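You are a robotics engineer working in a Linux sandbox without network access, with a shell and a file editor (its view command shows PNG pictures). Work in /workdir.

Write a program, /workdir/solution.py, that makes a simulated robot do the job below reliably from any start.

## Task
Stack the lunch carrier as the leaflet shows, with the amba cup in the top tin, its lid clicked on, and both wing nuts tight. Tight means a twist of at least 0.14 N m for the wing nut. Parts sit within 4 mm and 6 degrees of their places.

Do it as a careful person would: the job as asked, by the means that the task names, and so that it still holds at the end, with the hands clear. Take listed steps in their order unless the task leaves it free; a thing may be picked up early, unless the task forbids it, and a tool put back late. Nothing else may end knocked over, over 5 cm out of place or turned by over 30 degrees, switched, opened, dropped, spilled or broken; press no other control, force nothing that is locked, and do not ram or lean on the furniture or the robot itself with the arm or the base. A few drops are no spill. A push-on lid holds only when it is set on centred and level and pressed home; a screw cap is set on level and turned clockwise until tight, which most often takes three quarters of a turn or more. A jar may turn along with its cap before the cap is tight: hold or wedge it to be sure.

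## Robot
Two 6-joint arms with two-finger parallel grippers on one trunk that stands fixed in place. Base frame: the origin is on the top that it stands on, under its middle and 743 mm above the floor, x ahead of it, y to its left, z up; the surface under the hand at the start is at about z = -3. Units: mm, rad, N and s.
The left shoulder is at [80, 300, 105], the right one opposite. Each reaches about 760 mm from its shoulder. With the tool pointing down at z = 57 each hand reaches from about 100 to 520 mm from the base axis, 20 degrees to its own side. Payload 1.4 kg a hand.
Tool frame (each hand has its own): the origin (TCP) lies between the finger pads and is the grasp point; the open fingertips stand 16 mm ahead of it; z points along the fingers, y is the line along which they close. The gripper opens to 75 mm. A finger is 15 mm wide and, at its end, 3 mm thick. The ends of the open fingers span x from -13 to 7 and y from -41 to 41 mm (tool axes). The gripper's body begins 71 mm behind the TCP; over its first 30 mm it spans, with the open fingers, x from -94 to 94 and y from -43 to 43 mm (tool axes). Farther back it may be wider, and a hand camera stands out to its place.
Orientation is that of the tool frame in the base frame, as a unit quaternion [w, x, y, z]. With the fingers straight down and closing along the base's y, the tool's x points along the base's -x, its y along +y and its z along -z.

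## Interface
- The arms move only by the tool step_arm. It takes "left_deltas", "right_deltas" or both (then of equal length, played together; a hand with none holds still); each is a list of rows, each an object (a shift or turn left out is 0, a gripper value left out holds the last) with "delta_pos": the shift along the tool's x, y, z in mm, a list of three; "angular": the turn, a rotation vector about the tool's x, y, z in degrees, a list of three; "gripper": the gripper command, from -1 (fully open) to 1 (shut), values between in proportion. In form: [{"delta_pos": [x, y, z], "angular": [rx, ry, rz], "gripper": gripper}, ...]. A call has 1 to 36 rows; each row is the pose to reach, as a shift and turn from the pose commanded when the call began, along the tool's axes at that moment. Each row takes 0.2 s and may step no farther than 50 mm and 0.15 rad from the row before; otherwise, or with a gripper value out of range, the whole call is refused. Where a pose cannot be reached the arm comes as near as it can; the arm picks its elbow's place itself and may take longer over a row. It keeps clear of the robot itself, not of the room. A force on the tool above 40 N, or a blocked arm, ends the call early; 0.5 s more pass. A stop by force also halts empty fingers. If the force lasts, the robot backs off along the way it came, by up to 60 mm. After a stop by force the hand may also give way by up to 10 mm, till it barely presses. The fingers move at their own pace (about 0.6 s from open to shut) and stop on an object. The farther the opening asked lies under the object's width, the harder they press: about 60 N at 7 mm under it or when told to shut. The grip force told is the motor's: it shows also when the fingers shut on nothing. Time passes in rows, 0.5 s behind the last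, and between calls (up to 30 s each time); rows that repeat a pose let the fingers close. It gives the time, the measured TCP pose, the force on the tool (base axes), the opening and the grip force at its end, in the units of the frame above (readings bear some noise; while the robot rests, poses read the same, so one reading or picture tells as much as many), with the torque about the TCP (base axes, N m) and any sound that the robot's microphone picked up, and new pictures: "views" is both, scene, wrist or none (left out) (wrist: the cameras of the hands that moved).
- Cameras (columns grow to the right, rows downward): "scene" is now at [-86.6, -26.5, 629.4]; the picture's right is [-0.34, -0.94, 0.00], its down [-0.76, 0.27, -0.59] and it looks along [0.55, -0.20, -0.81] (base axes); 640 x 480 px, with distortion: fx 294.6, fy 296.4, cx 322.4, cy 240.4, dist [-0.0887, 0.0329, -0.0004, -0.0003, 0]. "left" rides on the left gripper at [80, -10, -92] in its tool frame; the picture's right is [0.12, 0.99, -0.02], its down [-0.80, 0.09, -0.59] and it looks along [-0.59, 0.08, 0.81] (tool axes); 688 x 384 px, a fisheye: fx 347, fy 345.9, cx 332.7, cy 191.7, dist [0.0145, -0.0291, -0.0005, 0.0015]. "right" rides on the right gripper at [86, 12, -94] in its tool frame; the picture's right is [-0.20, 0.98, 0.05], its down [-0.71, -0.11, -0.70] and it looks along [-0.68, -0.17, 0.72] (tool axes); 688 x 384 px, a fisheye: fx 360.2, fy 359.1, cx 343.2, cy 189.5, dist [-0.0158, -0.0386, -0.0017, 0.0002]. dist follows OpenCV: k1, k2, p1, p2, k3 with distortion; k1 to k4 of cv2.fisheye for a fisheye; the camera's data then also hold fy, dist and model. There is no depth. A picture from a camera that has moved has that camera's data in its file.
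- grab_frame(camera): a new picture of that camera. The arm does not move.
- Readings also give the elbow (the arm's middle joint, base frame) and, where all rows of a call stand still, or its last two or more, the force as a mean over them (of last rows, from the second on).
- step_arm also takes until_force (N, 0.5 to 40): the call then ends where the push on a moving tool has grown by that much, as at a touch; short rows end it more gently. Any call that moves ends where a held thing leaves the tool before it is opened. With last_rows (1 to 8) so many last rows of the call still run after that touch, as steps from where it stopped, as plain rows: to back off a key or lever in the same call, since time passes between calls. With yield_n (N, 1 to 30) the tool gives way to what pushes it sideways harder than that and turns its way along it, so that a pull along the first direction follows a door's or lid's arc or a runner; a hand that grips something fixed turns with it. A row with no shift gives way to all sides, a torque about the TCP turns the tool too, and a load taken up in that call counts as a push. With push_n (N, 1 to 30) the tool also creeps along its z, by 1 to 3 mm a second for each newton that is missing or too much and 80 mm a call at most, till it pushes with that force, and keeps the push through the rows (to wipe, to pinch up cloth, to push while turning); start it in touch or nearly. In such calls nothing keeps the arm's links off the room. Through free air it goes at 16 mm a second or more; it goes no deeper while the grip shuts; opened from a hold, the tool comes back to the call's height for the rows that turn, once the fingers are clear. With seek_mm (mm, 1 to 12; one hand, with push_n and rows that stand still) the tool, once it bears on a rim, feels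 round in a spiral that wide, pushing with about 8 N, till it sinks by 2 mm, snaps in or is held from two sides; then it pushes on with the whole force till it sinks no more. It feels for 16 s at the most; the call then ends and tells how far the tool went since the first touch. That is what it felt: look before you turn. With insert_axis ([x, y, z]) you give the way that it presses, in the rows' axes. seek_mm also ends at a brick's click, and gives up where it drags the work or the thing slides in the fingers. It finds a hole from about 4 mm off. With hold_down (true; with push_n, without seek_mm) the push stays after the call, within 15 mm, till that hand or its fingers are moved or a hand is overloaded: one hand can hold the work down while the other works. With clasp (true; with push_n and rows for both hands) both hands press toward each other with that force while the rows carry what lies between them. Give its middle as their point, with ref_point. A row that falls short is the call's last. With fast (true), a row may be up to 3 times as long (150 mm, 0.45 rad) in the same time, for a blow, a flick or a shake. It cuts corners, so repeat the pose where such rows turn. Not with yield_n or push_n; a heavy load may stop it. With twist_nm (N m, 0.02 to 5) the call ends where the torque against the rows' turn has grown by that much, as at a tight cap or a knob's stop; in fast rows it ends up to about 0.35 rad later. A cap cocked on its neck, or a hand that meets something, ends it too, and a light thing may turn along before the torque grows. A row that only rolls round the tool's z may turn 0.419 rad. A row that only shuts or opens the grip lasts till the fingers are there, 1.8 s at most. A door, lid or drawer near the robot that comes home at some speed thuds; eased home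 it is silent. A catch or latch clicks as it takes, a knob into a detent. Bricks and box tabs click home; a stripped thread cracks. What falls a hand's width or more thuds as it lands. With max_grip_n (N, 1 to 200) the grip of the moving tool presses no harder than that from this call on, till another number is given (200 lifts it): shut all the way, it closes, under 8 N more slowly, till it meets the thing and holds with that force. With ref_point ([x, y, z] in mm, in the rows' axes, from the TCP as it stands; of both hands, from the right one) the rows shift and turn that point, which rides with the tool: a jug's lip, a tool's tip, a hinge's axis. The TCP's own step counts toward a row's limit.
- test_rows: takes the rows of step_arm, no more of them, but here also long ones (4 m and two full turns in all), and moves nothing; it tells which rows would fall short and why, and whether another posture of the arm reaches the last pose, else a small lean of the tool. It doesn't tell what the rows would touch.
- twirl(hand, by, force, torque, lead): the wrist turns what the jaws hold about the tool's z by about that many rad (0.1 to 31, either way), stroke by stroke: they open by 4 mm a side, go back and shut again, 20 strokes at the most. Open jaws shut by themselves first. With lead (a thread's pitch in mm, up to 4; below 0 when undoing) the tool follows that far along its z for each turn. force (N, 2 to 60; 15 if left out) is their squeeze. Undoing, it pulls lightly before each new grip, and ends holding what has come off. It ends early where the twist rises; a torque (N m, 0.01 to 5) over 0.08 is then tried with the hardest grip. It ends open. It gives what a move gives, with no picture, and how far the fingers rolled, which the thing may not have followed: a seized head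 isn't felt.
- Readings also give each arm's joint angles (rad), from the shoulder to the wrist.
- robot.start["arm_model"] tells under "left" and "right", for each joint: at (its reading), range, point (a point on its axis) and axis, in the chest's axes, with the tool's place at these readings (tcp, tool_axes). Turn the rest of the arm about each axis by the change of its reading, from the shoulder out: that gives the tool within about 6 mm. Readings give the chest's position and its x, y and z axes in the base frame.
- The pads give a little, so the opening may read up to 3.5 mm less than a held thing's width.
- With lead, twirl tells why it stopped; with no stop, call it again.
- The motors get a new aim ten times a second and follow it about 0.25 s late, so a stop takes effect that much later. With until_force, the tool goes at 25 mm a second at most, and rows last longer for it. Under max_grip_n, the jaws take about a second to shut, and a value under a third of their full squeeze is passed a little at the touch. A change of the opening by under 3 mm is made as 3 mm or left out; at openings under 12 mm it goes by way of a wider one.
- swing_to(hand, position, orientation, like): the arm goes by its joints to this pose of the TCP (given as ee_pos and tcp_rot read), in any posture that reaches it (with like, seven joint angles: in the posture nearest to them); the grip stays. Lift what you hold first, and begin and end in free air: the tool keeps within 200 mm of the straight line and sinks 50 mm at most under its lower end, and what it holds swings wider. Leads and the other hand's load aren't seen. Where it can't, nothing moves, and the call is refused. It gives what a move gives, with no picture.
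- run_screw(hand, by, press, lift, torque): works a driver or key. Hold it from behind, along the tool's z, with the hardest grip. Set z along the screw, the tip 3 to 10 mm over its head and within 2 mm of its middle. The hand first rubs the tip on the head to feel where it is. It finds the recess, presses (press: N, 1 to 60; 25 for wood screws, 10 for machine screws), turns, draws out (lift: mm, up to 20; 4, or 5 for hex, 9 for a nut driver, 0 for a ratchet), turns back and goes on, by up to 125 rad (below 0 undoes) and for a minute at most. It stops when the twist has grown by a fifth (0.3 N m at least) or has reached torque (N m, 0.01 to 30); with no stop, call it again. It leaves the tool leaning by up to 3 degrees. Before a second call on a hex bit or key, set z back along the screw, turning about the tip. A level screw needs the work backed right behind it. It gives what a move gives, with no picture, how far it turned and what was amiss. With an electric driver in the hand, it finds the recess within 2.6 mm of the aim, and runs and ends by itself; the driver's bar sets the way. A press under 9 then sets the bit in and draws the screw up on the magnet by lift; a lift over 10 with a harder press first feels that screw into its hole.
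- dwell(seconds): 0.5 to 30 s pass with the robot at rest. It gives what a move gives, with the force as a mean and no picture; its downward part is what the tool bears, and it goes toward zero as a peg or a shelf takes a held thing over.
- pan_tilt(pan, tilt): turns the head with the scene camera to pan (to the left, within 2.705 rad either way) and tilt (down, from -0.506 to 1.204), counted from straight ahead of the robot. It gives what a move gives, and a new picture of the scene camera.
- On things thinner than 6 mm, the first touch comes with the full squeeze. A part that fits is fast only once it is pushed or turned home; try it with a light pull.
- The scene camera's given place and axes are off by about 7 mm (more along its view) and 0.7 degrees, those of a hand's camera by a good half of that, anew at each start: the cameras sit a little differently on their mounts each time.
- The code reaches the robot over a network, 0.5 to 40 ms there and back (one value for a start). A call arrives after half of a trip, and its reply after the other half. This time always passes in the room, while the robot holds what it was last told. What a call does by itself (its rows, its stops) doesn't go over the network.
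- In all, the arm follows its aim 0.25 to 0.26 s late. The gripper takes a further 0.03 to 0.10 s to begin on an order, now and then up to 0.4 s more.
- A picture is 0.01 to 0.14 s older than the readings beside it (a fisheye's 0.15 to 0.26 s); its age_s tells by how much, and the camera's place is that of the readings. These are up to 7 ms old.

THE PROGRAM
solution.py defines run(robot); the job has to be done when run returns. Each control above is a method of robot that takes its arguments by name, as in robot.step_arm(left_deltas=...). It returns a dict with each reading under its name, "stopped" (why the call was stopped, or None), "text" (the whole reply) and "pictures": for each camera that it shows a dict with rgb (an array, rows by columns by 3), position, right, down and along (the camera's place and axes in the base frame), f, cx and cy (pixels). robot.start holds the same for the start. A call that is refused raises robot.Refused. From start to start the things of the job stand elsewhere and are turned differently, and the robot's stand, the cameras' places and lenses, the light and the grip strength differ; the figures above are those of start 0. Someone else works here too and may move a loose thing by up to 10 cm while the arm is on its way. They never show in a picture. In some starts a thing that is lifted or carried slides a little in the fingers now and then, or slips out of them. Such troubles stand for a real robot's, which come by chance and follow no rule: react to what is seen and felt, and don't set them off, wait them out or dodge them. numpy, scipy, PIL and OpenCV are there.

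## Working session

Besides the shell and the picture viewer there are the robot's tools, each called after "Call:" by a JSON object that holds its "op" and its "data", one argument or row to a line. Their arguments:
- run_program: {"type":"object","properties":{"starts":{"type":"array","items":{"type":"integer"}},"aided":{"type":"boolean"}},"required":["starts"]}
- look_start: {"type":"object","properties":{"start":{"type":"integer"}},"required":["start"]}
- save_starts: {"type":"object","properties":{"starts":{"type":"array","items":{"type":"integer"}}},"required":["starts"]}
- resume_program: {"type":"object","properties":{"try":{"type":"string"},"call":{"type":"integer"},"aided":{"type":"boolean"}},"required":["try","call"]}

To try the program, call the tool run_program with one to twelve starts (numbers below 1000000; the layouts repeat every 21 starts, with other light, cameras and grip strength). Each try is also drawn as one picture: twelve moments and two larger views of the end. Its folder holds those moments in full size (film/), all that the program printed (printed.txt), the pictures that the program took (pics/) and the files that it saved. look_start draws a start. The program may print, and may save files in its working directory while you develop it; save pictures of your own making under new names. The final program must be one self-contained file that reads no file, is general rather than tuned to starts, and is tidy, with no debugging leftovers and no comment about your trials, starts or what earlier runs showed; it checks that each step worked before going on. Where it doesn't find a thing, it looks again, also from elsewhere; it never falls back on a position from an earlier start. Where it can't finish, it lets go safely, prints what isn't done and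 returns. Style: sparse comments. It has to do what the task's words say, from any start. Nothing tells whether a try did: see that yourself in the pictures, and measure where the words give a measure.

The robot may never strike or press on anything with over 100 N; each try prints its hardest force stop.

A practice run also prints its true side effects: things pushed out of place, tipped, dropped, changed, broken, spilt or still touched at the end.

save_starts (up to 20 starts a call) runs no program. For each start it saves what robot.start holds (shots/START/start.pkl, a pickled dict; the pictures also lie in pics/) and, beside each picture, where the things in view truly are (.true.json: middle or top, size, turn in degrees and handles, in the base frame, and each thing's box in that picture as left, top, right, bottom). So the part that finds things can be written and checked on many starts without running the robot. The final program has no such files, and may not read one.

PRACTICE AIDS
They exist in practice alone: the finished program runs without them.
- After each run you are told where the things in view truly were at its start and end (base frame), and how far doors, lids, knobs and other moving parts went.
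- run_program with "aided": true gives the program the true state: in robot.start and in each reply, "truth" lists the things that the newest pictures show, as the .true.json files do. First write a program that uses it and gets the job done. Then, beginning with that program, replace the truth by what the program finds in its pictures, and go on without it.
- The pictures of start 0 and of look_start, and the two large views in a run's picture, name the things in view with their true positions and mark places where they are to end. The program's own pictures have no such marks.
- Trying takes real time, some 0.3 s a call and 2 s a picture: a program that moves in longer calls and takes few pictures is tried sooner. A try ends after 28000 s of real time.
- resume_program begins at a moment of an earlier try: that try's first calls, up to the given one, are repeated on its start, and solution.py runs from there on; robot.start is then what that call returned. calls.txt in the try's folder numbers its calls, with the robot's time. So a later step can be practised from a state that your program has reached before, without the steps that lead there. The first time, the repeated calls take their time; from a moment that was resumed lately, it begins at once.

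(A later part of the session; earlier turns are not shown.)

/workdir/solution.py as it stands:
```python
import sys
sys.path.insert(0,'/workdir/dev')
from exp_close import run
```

View /workdir/m1.png

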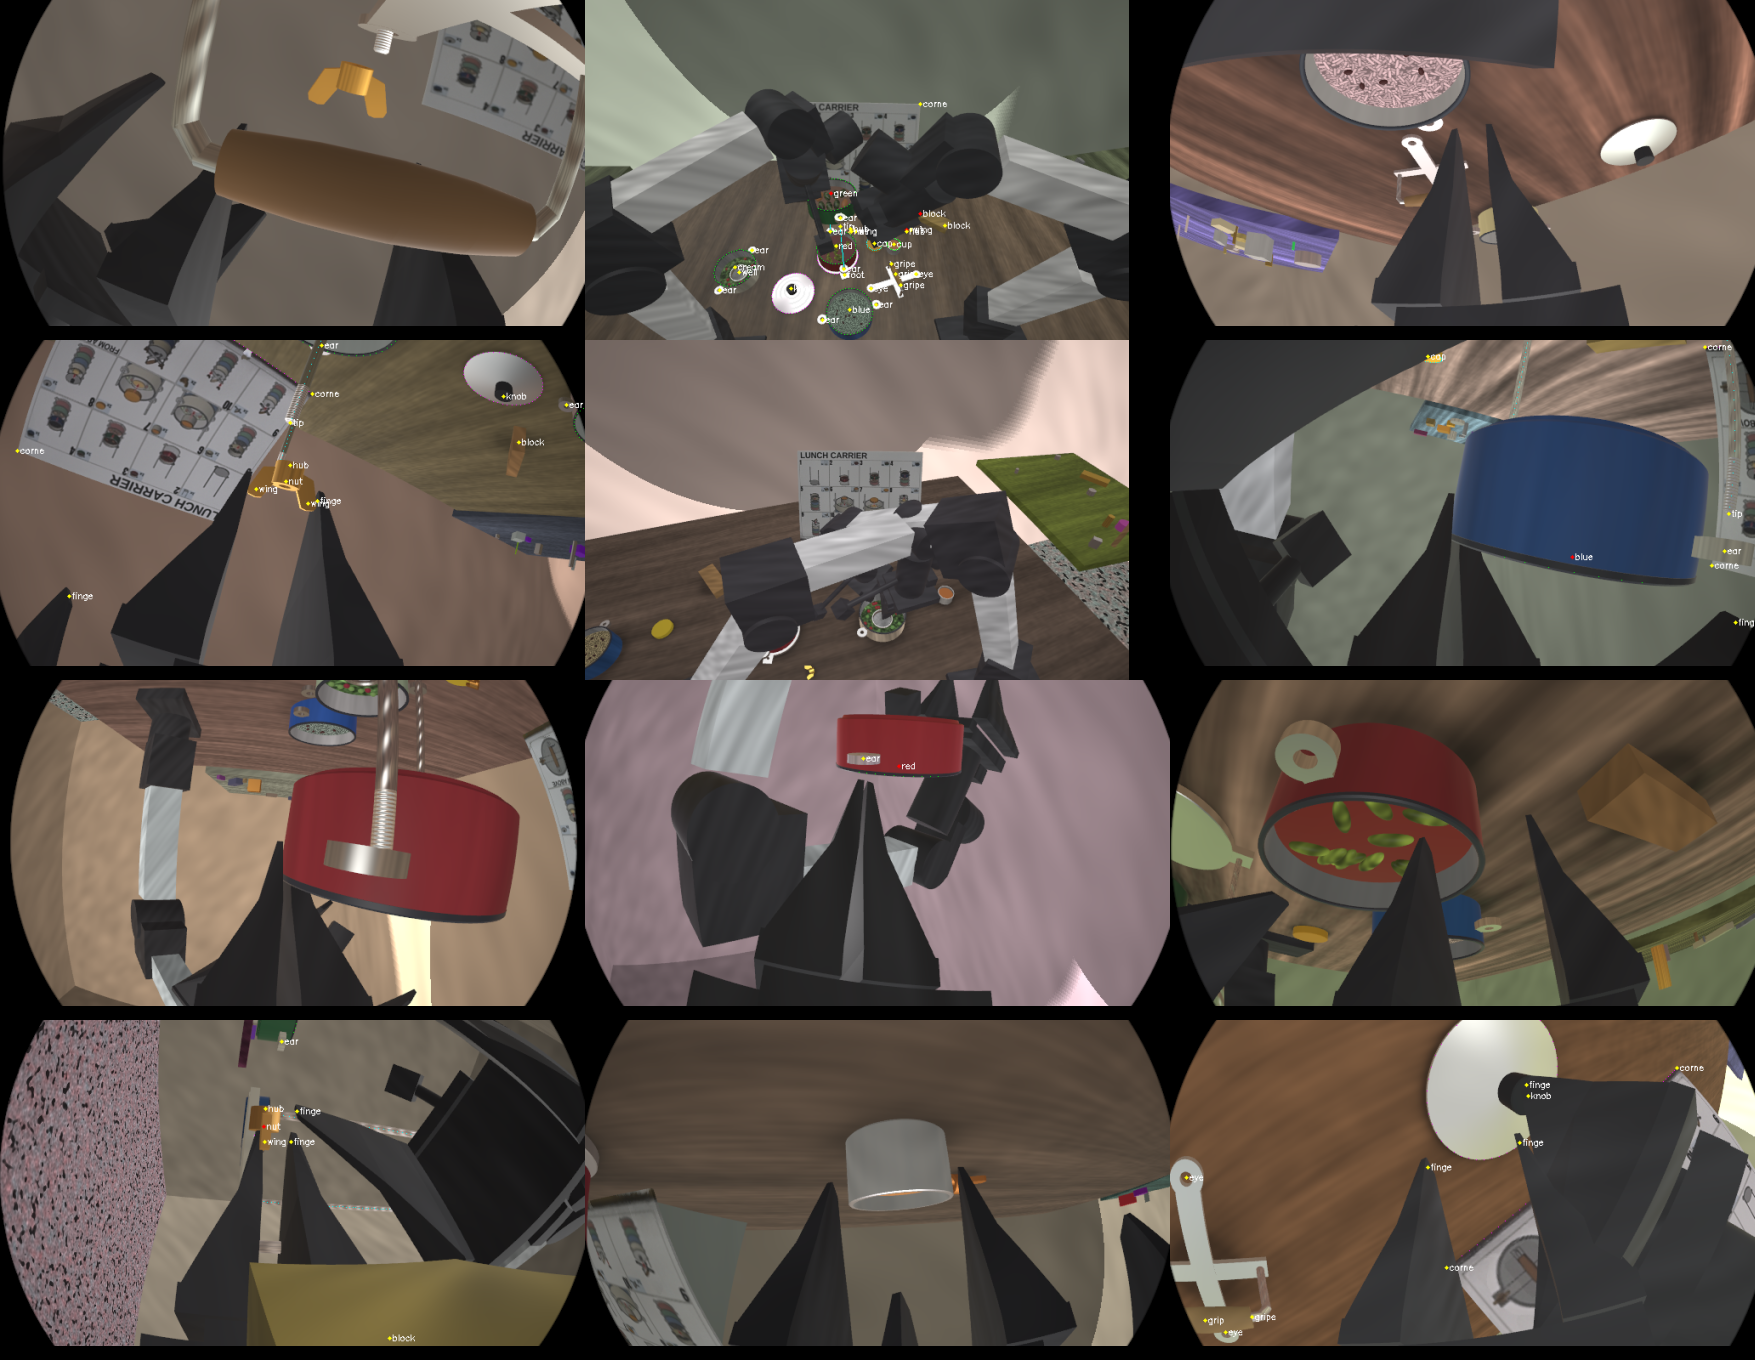

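```bash
cd /workdir; ls; ls dev; ls runs; wc -l dev/*.py; df -h . | tail -1; free -m
```

```text
dev
layouts.txt
m1.png
m2.png
pics
plot_layouts.py
runs
shots
solution.py
start0
__pycache__
armfit.py
cam.py
crop.py
devlib.py
exp_close.py
exp_collect.py
exp_fric.py
gauge.py
geo.py
hand_view.py
kin.py
leaf.py
leaf1.png
leaf2.png
mont.py
plot.py
sfm.py
synth.py
use.sh
v.py
zoom.py
003_start0
004_start0
004_start5
005_start0
006_start0
007_start0
008_start0
009_start0
   41 dev/armfit.py
   23 dev/cam.py
   12 dev/crop.py
  123 dev/devlib.py
   36 dev/exp_close.py
   30 dev/exp_collect.py
   14 dev/exp_fric.py
   19 dev/gauge.py
  166 dev/geo.py
   20 dev/hand_view.py
  109 dev/kin.py
   26 dev/leaf.py
   14 dev/mont.py
   13 dev/plot.py
   65 dev/sfm.py
  180 dev/synth.py
   11 dev/v.py
   27 dev/zoom.py
  929 total
/dev/vda        252G  1.9G   80G   3% /
               total        used        free      shared  buff/cache   available
Mem:            3984         328        3547          13         327        3655
Swap:              0           0           0
```

```bash
cd /workdir; cat dev/kin.py dev/cam.py dev/use.sh
```

```text
import numpy as np
from scipy.spatial.transform import Rotation

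SIDE = {"left": 1.0, "right": -1.0}
DOWN = np.diag([-1.0, 1.0, -1.0])
UP = np.array([0.0, 0.0, 1.0])
SHOULDER_Z, SHOULDER_OUT, UPPER_ARM, WRIST_DROP = 105.1, 20.0, 264.0, 74.0
FOREARM = np.array([245.0, 0.0, 60.0])
WRIST_IN_TOOL = np.array([-44.0, 0.0, -166.3])
JOINT_LOW = np.array([-2.58, -1.536, -1.536, -3.107, -1.536, -2.059])
JOINT_HIGH = np.array([2.58, 2.059, 1.483, -0.035, 1.536, 2.059])


def rot(axis, angle):
    angle = np.asarray(angle, float)
    i, j = (axis + 1) % 3, (axis + 2) % 3
    m = np.zeros(angle.shape + (3, 3))
    m[..., axis, axis] = 1
    m[..., i, i] = m[..., j, j] = np.cos(angle)
    m[..., j, i] = np.sin(angle)
    m[..., i, j] = -m[..., j, i]
    return m


def pose(p=(0, 0, 0), r=np.eye(3)):
    p, r = np.asarray(p, float), np.asarray(r, float)
    t = np.zeros(np.broadcast_shapes(p.shape[:-1], r.shape[:-2]) + (4, 4))
    t[..., :3, :3], t[..., :3, 3], t[..., 3, 3] = r, p, 1
    return t


def inv(t):
    r = np.swapaxes(t[..., :3, :3], -1, -2)
    return pose(-(r @ t[..., :3, 3:])[..., 0], r)


def apply(t, points):
    return np.asarray(points) @ np.swapaxes(t[..., :3, :3], -1, -2) + (t[:3, 3] if t.ndim == 2 else t[..., None, :3, 3])


def turn(vector):
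    return Rotation.from_rotvec(vector).as_matrix()


def turn_vector(r):
    return Rotation.from_matrix(r).as_rotvec()


def wrap(angle, period=2 * np.pi):
    return (angle + period / 2) % period - period / 2


def aim(heading, lean, roll=0.0):
    """Tool axes with the fingers leaning from straight down toward the heading."""
    return rot(2, heading) @ rot(1, -np.asarray(lean)) @ DOWN @ rot(2, roll)


def arm_base(hand):
    return np.array([60.0, 300.0 * SIDE[hand], SHOULDER_Z])


def links(hand, q):
    """Poses of the upper arm, forearm, wrist, hand and tool."""
    q = np.asarray(q, float)
    r = rot(2, q[..., 0])
    p = arm_base(hand) + SHOULDER_OUT * r[..., 0]
    out = []
    for axis, k, reach in ((1, 1, UP * UPPER_ARM), (1, 2, FOREARM), (1, 3, -UP * WRIST_DROP), (0, 4, UP * 0)):
        r = r @ rot(axis, q[..., k])
        out.append(pose(p, r))
        p = p + r @ reach
    r = r @ rot(2, q[..., 5]) @ DOWN
    return out + [pose(p - r @ WRIST_IN_TOOL, r)]


def fk(hand, q):
    return links(hand, q)[-1]


def ik(hand, tool):
    """Joint angles for tool poses; NaN where they are out of reach."""
    r = tool[..., :3, :3]
    w = tool[..., :3, 3] + r @ WRIST_IN_TOOL - arm_base(hand)
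    yaw = np.arctan2(w[..., 1], w[..., 0])
    m = rot(2, -yaw) @ r @ DOWN
    pitch = wrap(np.arctan2(m[..., 0, 2], m[..., 2, 2]) + 0.8) - 0.8
    x = np.hypot(w[..., 0], w[..., 1]) - SHOULDER_OUT + WRIST_DROP * np.sin(pitch)
    z = w[..., 2] + WRIST_DROP * np.cos(pitch)
    fore, span = np.linalg.norm(FOREARM), np.hypot(x, z)
    with np.errstate(invalid="ignore"):
        bend = np.arccos((span ** 2 - UPPER_ARM ** 2 - fore ** 2) / (2 * UPPER_ARM * fore))
    shoulder = np.arctan2(x, z) - np.arctan2(fore * np.sin(bend), UPPER_ARM + fore * np.cos(bend))
    elbow = bend - np.arctan2(FOREARM[0], FOREARM[2])
    return np.stack([yaw, shoulder, elbow, pitch - shoulder - elbow,
                     -np.arcsin(np.clip(m[..., 1, 2], -1, 1)), np.arctan2(m[..., 1, 0], m[..., 1, 1])], -1)


def joint_room(q):
    """Distance to the nearest joint stop or to the stretched elbow, in rad."""
    room = np.minimum(q - JOINT_LOW, JOINT_HIGH - q).min(-1)
    return np.nan_to_num(np.minimum(room, (q[..., 2] + 1.1) / 2), nan=-1.0)


def read_joints(hand, reply):
    a, s = reply[hand + "_joint angles"], SIDE[hand]
    q = np.array([-s * a[0], a[1], a[3] - np.pi / 2, a[4] - np.pi / 2, s * (a[5] - np.pi / 2), s * a[6]])
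    jac = np.stack([fk(hand, q + d)[:3, 3] - fk(hand, q)[:3, 3] for d in np.eye(6) * 1e-4], 1) / 1e-4
    miss = np.array(reply[hand + "_ee_pos"]) - fk(hand, q)[:3, 3]
    return q + jac.T @ np.linalg.solve(jac @ jac.T + 1e4 * np.eye(3), miss)
import numpy as np
from kin import *
class Lens:
    def __init__(s,pic):
        s.f=np.array([pic['f'],pic['fy']]);s.c=np.array([pic['cx'],pic['cy']]);s.k=np.array(pic['dist']);s.fish=pic['model']=='fisheye'
    def pixel(s,p):
        k=s.k;x,y,z=p[...,0],p[...,1],p[...,2]
        if s.fish:
            r=np.hypot(x,y)+1e-9;t=np.arctan2(r,z);u=np.minimum(t,1.3)**2
            return p[...,:2]*(t*(1+u*(k[0]+u*(k[1]+u*(k[2]+u*k[3]))))/r)[...,None]*s.f+s.c
        z=np.maximum(z,1e-3);x,y=x/z,y/z;u=np.minimum(x*x+y*y,4);g=1+u*(k[0]+u*(k[1]+u*k[4]))
        return np.stack([x*g+2*k[2]*x*y+k[3]*(u+2*x*x),y*g+k[2]*(u+2*y*y)+2*k[3]*x*y],-1)*s.f+s.c
    def ray(s,px):
        goal=(np.asarray(px,float)-s.c)/s.f;v=goal.copy()
        for _ in range(12):
            if s.fish:
                t=np.linalg.norm(v,axis=-1,keepdims=True)+1e-9;d=np.concatenate([v*np.sin(t)/t,np.cos(t)],-1)
            else: d=np.concatenate([v,np.ones_like(v[...,:1])],-1)
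            v=v+goal-(s.pixel(d)-s.c)/s.f
        return d/np.linalg.norm(d,axis=-1,keepdims=True)
def campose(pic):
    r=np.stack([pic['right'],pic['down'],pic['along']],1);u,_,v=np.linalg.svd(r)
    return pose(pic['position'],u@v)
#!/bin/bash
printf "import sys\nsys.path.insert(0,'/workdir/dev')\nfrom $1 import run\n" > /workdir/solution.py
```

```bash
cd /workdir; cat dev/geo.py
```

```text
"""Part models in design mm (origin: bottom centre) and a ray caster."""
import numpy as np,cv2
from kin import *
from scipy.spatial import ConvexHull
F4=np.float32
class Rev:
    def __init__(s,prof,mats,T=np.eye(4),smooth=False):
        s.p=np.array(prof,float);s.m=[mats]*(len(prof)-1) if isinstance(mats,str) else mats;s.T=T;s.Ti=inv(T)
        z=(s.p[:,1].min()+s.p[:,1].max())/2;s.c=apply(T,[0,0,z]);s.r=np.hypot(s.p[:,0],s.p[:,1]-z).max()+.01
    def hit(s,o,d):
        o=apply(s.Ti,o);d=d@s.T[:3,:3].astype(F4)
        t0=(-(d@o.astype(F4)));O=o.astype(F4)+t0[:,None]*d
        ox,oy,oz=O.T.copy();dx,dy,dz=d.T.copy();A=dx*dx+dy*dy;B=ox*dx+oy*dy;C=ox*ox+oy*oy
        best=np.full(len(d),np.inf,F4);seg=np.zeros(len(d),np.int16)
        with np.errstate(all='ignore'):
            for i,((r0,z0),(r1,z1)) in enumerate(zip(s.p.tolist(),s.p[1:].tolist())):
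                if abs(z1-z0)<1e-6:
                    t=(z0-oz)/dz;rr=(ox+t*dx)**2+(oy+t*dy)**2;ok=(rr>=min(r0,r1)**2)&(rr<=max(r0,r1)**2)&(dz*(r1-r0)>0)
                else:
                    k=(r1-r0)/(z1-z0);e=r0+k*(oz-z0);a=A-k*k*dz*dz;b=B-k*dz*e;c=C-e*e
                    t=(-b-(1 if z1>z0 else -1)*np.sqrt(b*b-a*c))/a;z=oz+t*dz;ok=(z>=min(z0,z1))&(z<=max(z0,z1))
                ok&=(t<best)&(t>-t0);best=np.where(ok,t,best);seg[ok]=i
        j=np.nonzero(best<1e9)[0];P=O[j]+best[j,None]*d[j];sg=seg[j];e=np.diff(s.p,axis=0);e/=np.linalg.norm(e,axis=1,keepdims=True)
        n=np.c_[P[:,:2]/(np.hypot(P[:,0],P[:,1])[:,None]+1e-6)*e[sg,1:],-e[sg,0]]
        return j,best[j]+t0[j],n@s.T[:3,:3].T,sg
class Hull:
    def __init__(s,pts,mat):
        s.pts=pts=np.array(pts,float);e=ConvexHull(pts).equations;s.e=e[np.unique(e.round(4),axis=0,return_index=True)[1]].astype(F4);s.m=[mat]*len(s.e)
        s.c=(pts.min(0)+pts.max(0))/2;s.r=np.linalg.norm(pts-s.c,axis=1).max()+.01
    def hit(s,o,d):
        tin=np.full(len(d),1e-3,F4);tout=np.full(len(d),np.inf,F4);f=np.full(len(d),-1,np.int16);den=s.e[:,:3]@d.T;num=-(s.e[:,:3]@o+s.e[:,3]).astype(F4)
        with np.errstate(all='ignore'):
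            for i in range(len(s.e)):
                t=num[i]/den[i];ent=den[i]<0;m=ent&(t>tin);tin=np.where(m,t,tin);f[m]=i;tout=np.where(ent,tout,np.minimum(tout,t))
        j=np.nonzero((tin<tout)&(f>=0))[0];return j,tin[j],s.e[f[j],:3],f[j]
class Ell:
    def __init__(s,c,rad,yaw,mat): s.c=np.array(c,float);s.r=max(rad);s.M=(rot(2,yaw)/np.array(rad));s.m=[mat]
    def hit(s,o,d):
        o=(o-s.c)@s.M;d=d@s.M;a=(d*d).sum(1);b=d@o;q=b*b-a*(o@o-1);j=np.nonzero(q>0)[0];t=(-b[j]-np.sqrt(q[j]))/a[j];n=(o+t[:,None]*d[j])@s.M.T
        return j,t,n/np.linalg.norm(n,axis=1,keepdims=True),np.zeros(len(j),int)
def box(lo,hi,mat,T=np.eye(4)): return Hull(apply(T,[[x,y,z] for x in(lo[0],hi[0]) for y in(lo[1],hi[1]) for z in(lo[2],hi[2])]),mat)
def along(a,b):
    a,b=np.array(a,float),np.array(b,float);z=(b-a)/np.linalg.norm(b-a);x=np.cross(z,[.13,.7,.21]);x/=np.linalg.norm(x);return pose(a,np.stack([x,np.cross(z,x),z],1)),np.linalg.norm(b-a)
def cyl(a,b,r,mat):
    T,L=along(a,b);return Rev([(0,0),(r,0),(r,L),(0,L)],mat,T)
def ring(ri,ro,z0,z1,mat,x,ch=.01): return Rev([(ri+ch,z0),(ro,z0),(ro,z1),(ri,z1),(ri,z0+ch),(ri+ch,z0)],mat,pose([x,0,0]))
def circle(r,z,n=96,x=0):
    a=np.arange(n+1)*2*np.pi/n;return np.c_[x+r*np.cos(a),r*np.sin(a),np.full(n+1,z)]
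TINS=['red','green','blue','cream']
POINTS=TINS+['ear','tip','foot','frame','knob','eye','gripend','grip','cup','cap','well','nut','wing','hub','finger','block','corner']
CURVES=['rim','rod','plate','cuprim','capedge','board']
G=dict(ear_x=67,ear_z=31.5,rim_r=54.7,rim_z=45.6,rod_h=220.7,base_h=6,well_z=14,lid_z=4.6,eye_z=2,grip_z=43,grip_y=32,cup_r=20.2,cap_h=9.4,wing_x=12,wing_z=15)
def build(kind,rng=None,g=G):
    """-> primitives, points [(class, position, probe points, size)], curves [(class, polyline, tolerance)]"""
    J=(lambda a:rng.uniform(-a,a)) if rng is not None else (lambda a:0.);P=[];K=[];C=[];ex=g['ear_x']
    if kind in TINS:
        fz=dict(red=28,green=24,blue=27,cream=11)[kind]+J(3);ri=53+J(.3);b=43.6+J(.5);ro=56.3+J(.2);fh=3+J(.7)
        P.append(Rev([(0,0),(50.5,0),(52,fh),(55,fh),(56,fh+1),(56,b),(ro,b+.01),(ro,45.3),(55.5,46),(ri+.7,46),(ri,45.3),(ri,b+.6),(ri,fz),(0,fz)],[kind]*5+['rim']*6+['inner','food_'+kind]))
        ez=g['ear_z']+J(1.5);eh=3.5+J(.5);hr=4.5+J(.4);er=11.5+J(.3)
        for s in(1,-1):
            P+=[ring(hr,er,ez-eh,ez+eh,'steel',s*ex,abs(J(1.2))+.01),box((min(s*55,s*60),-6.5,ez-eh+.1),(max(s*55,s*60),6.5,ez+eh-.05),'steel')]
            K.append(('ear',[s*ex,0,ez],np.r_[circle(9,ez+eh,8,s*ex)[1:]],12))
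        K.append((kind,[0,0,g['rim_z']],np.r_[circle(54.7,46,10)[1:],circle(48,fz+.1,8)[1:]],56));C.append(('rim',circle(g['rim_r'],g['rim_z']),2.2))
        if kind=='cream':
            wz=g['well_z']+J(1.5);P[0]=Rev(P[0].p.tolist()[:-1]+[(25.5,fz),(25.5,wz-.7),(24.8,wz),(23.3,wz),(22,wz-3),(22,6),(0,6)],P[0].m+['steel']*5+['inner'])
            K.append(('well',[0,0,wz],circle(24.2,wz,10)[1:],25))
        if rng is not None:
            if kind=='green':
                a=rng.uniform(0,6.3)
                for i in range(8): P.append(Ell(rot(2,a)@[(i%4-1.5)*17+J(2),(i//4-.5)*36+J(4),fz+2],(7,15,7),a+J(.4),rng.choice(['dolma','dolma','carrot'])))
            for i in range(dict(red=11,cream=22,blue=9,green=0)[kind]):
                a=rng.uniform(0,6.3);r=rng.uniform(31,47) if kind=='cream' else 40*rng.random()**.5
                P.append(Ell([r*np.cos(a),r*np.sin(a),fz+1],dict(red=(4,12,4),cream=(4.2,4.2,3.5),blue=(2,3.5,2))[kind],rng.uniform(0,3),dict(red='okra',blue='raisin',cream=rng.choice(['tomato','cuke','cuke']))[kind]))
    elif kind=='frame':
        h=g['base_h'];H=g['rod_h'];r=2.8+J(.25);th=H-17.5+J(2);w=11+J(1)
        P+=[Rev([(0,0),(60,0),(60,h-.6),(59.4,h),(0,h)],'steel'),box((-78,-w,0),(78,w,h-.1),'steel')]
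        for s in(1,-1):
            zs=np.linspace(h,th,6);x=pose([s*ex,0,0])
            P+=[Rev([(r,a),(r,b)],'rod',x) for a,b in zip(zs,zs[1:])]+[Rev([(r,th),(r+J(.1),H-.9),(r-.8,H),(0,H)],['thread','thread','steel'],x)]
            K+=[('tip',[s*ex,0,H],[[s*ex,0,H-z] for z in(0,1,2.5)],4),('foot',[s*ex,0,h],[[s*ex,0,h+1],[s*ex+5,6,h],[s*ex-5,-6,h],[s*ex+5,-6,h],[s*ex-5,6,h]],8)]
            C.append(('rod',np.linspace([s*ex,0,h+3],[s*ex,0,H-2],110),4.5))
        K.append(('frame',[0,0,h],np.r_[circle(50,h,8)[1:],circle(25,h,6)[1:]],60));C.append(('plate',circle(59.7,h-.3),1.2))
    elif kind=='lid':
        z=g['lid_z'];kz=14+J(1);k0=12+J(.6);k1=13.2+J(.4)
        P+=[Rev([(0,2),(49,2),(49,0),(51,0),(52,3),(56,3),(56,z),(45,z+3),(32,z+6.2),(20,kz-1),(k0,kz),(k1,29.2),(k1-.8,30),(0,30)],['steel']*6+['dome']*4+['knob']*3)]
        K.append(('knob',[0,0,30],np.r_[circle(9,30,6)[1:],circle(44,z+3.3,8)[1:]],30));C.append(('plate',circle(56,z),1.8))
    elif kind=='handle':
        t=2*g['eye_z'];gz=g['grip_z'];gy=g['grip_y'];w=8.5+J(.6);r=2.8+J(.2);hr=4.4+J(.3);py=42+J(.7)
        P+=[box((-59,-w,0),(59,w,t),'steel'),box((-7+J(.6),-48,0),(7,48,t-.3),'steel')]
        gr=8+J(.3);P.append(Rev([(0,-gy),(gr-1.6,-gy),(gr-.4,-gy/2),(gr,0),(gr-.4,gy/2),(gr-1.6,gy),(0,gy)],'wood',pose([0,0,gz],rot(0,np.pi/2))))
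        for s in(1,-1):
            P+=[ring(hr,11.5,0,t+.05,'steel',s*ex),cyl((0,s*py,t-1),(0,s*py,gz-5),r,'rod'),cyl((0,s*(py+.2),gz-6),(0,s*(py-4.5),gz-.3),r,'rod'),cyl((0,s*(py-3.5),gz-.5),(0,s*gy,gz),r,'rod')]
            K+=[('eye',[s*ex,0,t/2],circle(9,t,8,s*ex)[1:],12),('gripend',[0,s*gy,gz],[[0,s*(gy-d),gz] for d in(0,4,8)],9)]
        K.append(('grip',[0,0,gz],[[0,y,gz] for y in np.linspace(-28,28,7)]+[[x,0,t] for x in(-50,-30,30,50)],40))
    elif kind=='cup':
        fz=21+J(1.5);P.append(Rev([(0,0),(20,0),(21,1),(21,26.6),(20.6,27),(19.3,27),(19.2,fz),(0,fz)],['cupwall']*3+['steel']*2+['cupwall','amba']))
        K.append(('cup',[0,0,27],circle(20.2,27,12)[1:],21));C.append(('cuprim',circle(g['cup_r'],27,64),1.5))
    elif kind=='cap':
        h=g['cap_h'];P.append(Rev([(0,h-2),(21.3,h-2),(22,0),(24.5,0),(24.5,h-.6),(23.9,h),(0,h)],'yellow'))
        K.append(('cap',[0,0,h],np.r_[circle(20,h,10)[1:],circle(24.5,3,6)[1:]],24));C.append(('capedge',circle(24.3,h-.2,64),1.2))
    elif kind=='nut':
        r=6.6+J(.2);h=10+J(.4);P.append(Rev([(4.2,0),(r,0),(r,h),(3,h),(3,1.3),(4.2,0)],'brass'));t=1.7+J(.2)
        o=np.array([(5.5,2.5),(11.8,4.4),(16,15.5),(15.4,17.4),(11.5,18.4),(9.2,18),(5.5,11)])+[[J(.3),J(.3)] for _ in range(7)]
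        for s in(1,-1):
            P.append(Hull([[s*x,y,z] for x,z in o for y in(-t,t)],'brass'));K.append(('wing',[s*g['wing_x'],0,g['wing_z']],[[s*x,0,z] for x,z in((12,15),(9,13),(11,17),(12,9),(14.5,15))],6))
        K+=[('nut',[0,0,8],[[0,0,5],[0,0,9],[10,0,12],[-10,0,12],[12,0,16],[-12,0,16]],16),('hub',[0,0,0],[[0,0,3],[4,0,1],[-4,0,1],[0,4,1],[0,-4,1]],7)]
    elif kind=='block':
        P.append(box((-55,-22,-11),(55,22,11),'blockwood'))
        for s in(1,-1): K.append(('block',[s*44,0,0],[[s*x,0,0] for x in(52,42,32)],24))
    return P,K,C
def finger(s,gap,rng=None):
    J=(lambda a:rng.uniform(-a,a)) if rng is not None else (lambda a:0.)
    f=lambda pts:Hull([[x,s*(y+gap/2),z] for x,y,z in pts],'dark')
    return [f([(6.7,0,15),(5.7,0,16),(-3.7,0,16),(-5,0,15),(6,2.6,15.5),(-4,2.6,15.5),(7,0,-22),(-43,0,-22),(7,8.5,-22),(-10,10,-22),(-42,6,-22)]),
            f([(7,0,-22),(-43,0,-22),(7,8.5,-22),(-10,10,-22),(-42,6,-22),(7,2,-58),(-82,2,-58),(7,23,-58),(-20,24,-58),(-82,24,-58)]),box((-84,min(s*(2+gap/2),s*(24+gap/2)),-67),(7,max(s*(2+gap/2),s*(24+gap/2)),-58),'dark')]
def hand_model(gap,M,own):
    P=finger(1,gap)+finger(-1,gap)+[box((-90,-42,-90),(-4,42,-72),'dark'),box((-4,-22+gap*0,-82),(7,42,-68),'dark'),box((-94,-14,-112),(-74,16,-90),'dark'),cyl((-44,0,-90),(-44,0,-200),29,'dark')]
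    if not own: P+=[box((-13,-13,-25),(13,13,0),'dark',M),cyl((-20,0,-122),apply(M,[0,0,-16]),5.5,'dark')]
    K=[('finger',[1,s*(gap/2+1.3),15.5],[[1,s*(gap/2+1.3),z] for z in(15,12,8)],4) for s in(1,-1)]
    return P,K,[]
def arm_model(h,q):
    L=links(h,q);b=arm_base(h);A=lambda i,p:apply(L[i],p)
    return [box(b+[-40,-100,-112],b+[40,100,-92],'dark'),cyl(b-[0,0,95],b-[0,0,45],38,'dark'),box((-35,-38,-45),(35,38,40),'dark',pose(L[0][:3,3],rot(2,q[0]))),
      box((-24,-28,35),(24,28,225),'white',L[0]),cyl(A(0,(0,-42,264)),A(0,(0,42,264)),34,'dark'),box((-30,-36,-10),(60,36,85),'dark',L[1]),box((55,-24,38),(215,24,84),'white',L[1]),
      cyl(A(1,(245,-36,60)),A(1,(245,36,60)),31,'dark'),box((15,-30,-60),(42,30,10),'dark',L[2]),cyl(A(2,(36,0,-74)),A(2,(90,0,-74)),30,'dark')],[],[]
class Thing:
    def __init__(s,name,model,T,k=1.):
        s.name=name;s.P,s.K,s.C=model;s.T=T;s.k=k;s.Ti=inv(T)
        c=np.array([p.c for p in s.P]);r=np.array([p.r for p in s.P]);s.c=((c-r[:,None]).min(0)+(c+r[:,None]).max(0))/2;s.r=(np.linalg.norm(c-s.c,axis=1)+r).max()
    def world(s,p): return apply(s.T,np.asarray(p,float)*s.k)
def cull(o,d,c,r):
    v=c-o;n=np.linalg.norm(v)
    return np.arange(len(d)) if n<=r else np.nonzero(d@(v/n).astype(F4)>np.sqrt(1-(r/n)**2))[0]
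def cast(things,o,D,mats=None):
    """-> depth, normal, thing index, material index, surface id"""
    N=len(D);Z=np.full(N,np.inf,F4);Nn=np.zeros((N,3),F4);TI=np.full(N,-1,np.int16);MI=np.zeros(N,np.int16);SI=np.zeros(N,np.int32);sid=0
    for ti,t in enumerate(things):
        a=cull(o,D,t.world(t.c),t.r*t.k)
        if not len(a): sid+=64*len(t.P);continue
        oo=apply(t.Ti,o)/t.k;R=t.T[:3,:3].astype(F4);d=D[a]@R
        for p in t.P:
            sid+=64;b=cull(oo,d,p.c,p.r)
            if not len(b): continue
            j,z,n,sg=p.hit(oo,d[b]);j=a[b[j]];z=z*t.k;m=(z<Z[j])&(z>1);j=j[m];Z[j]=z[m];TI[j]=ti
            if mats is not None:
                Nn[j]=n[m]@R.T;MI[j]=np.array([mats.setdefault(x,len(mats)) for x in p.m])[sg[m]];SI[j]=sid+sg[m]
    return Z,Nn,TI,MI,SI
def labels(things,lens,T,shape):
    """Keypoints [class, u, v, seen share, size px] and curve samples [class, u, v, seen, next-is-joined, size px]."""
    o=T[:3,3];Q=[];own=[];tol=[]
    for ti,t in enumerate(things):
        for c,p,probe,size in t.K: Q.append(t.world(probe));own+=[ti]*len(probe);tol+=[dict(gripend=12,grip=12,block=45,nut=12,hub=12,tip=4.5,finger=8,foot=5,wing=7,ear=14,eye=12,cap=30).get(c,2.5)]*len(probe)
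        for c,p,tl in t.C: Q.append(t.world(p));own+=[ti]*len(p);tol+=[tl]*len(p)
    Q=np.concatenate(Q);v=Q-o;dist=np.linalg.norm(v,axis=1);D=(v/dist[:,None]).astype(F4);Z,_,TI,_,_=cast(things,o,D)
    slant=np.clip(1/np.sqrt(np.maximum(1-D[:,2]**2,1e-3)),1,3);Ti=inv(T);pc=apply(Ti,Q);uv=lens.pixel(pc)
    front=pc[:,2]/dist>(.45 if lens.fish else .5);ins=front&(uv>-1).all(1)&(uv<shape[::-1]).all(1)
    if lens.fish: ins&=pc[:,2]/dist>np.cos(1.03)
    seen=(Z>dist-np.where(TI==own,np.array(tol)*slant,1.))&ins;K=[];C=[];i=0
    for t in things:
        for c,p,probe,size in t.K:
            n=len(probe);pp=apply(Ti,t.world(p));u=lens.pixel(pp)
            if front[i:i+n].any() and pp[2]>.4*np.linalg.norm(pp): K.append([POINTS.index(c),*u,seen[i:i+n].mean(),size*t.k*lens.f[0]/np.linalg.norm(pp)])
            i+=n
        for c,p,tl in t.C:
            n=len(p);j=np.ones(n);j[-1]=0;j[:-1]*=front[i+1:i+n];C.append(np.c_[np.full(n,CURVES.index(c)),uv[i:i+n],seen[i:i+n],j,lens.f[0]/dist[i:i+n]][front[i:i+n]]);i+=n
    return np.array(K,F4).reshape(-1,5),np.concatenate(C+[np.zeros((0,6))]).astype(F4)
```

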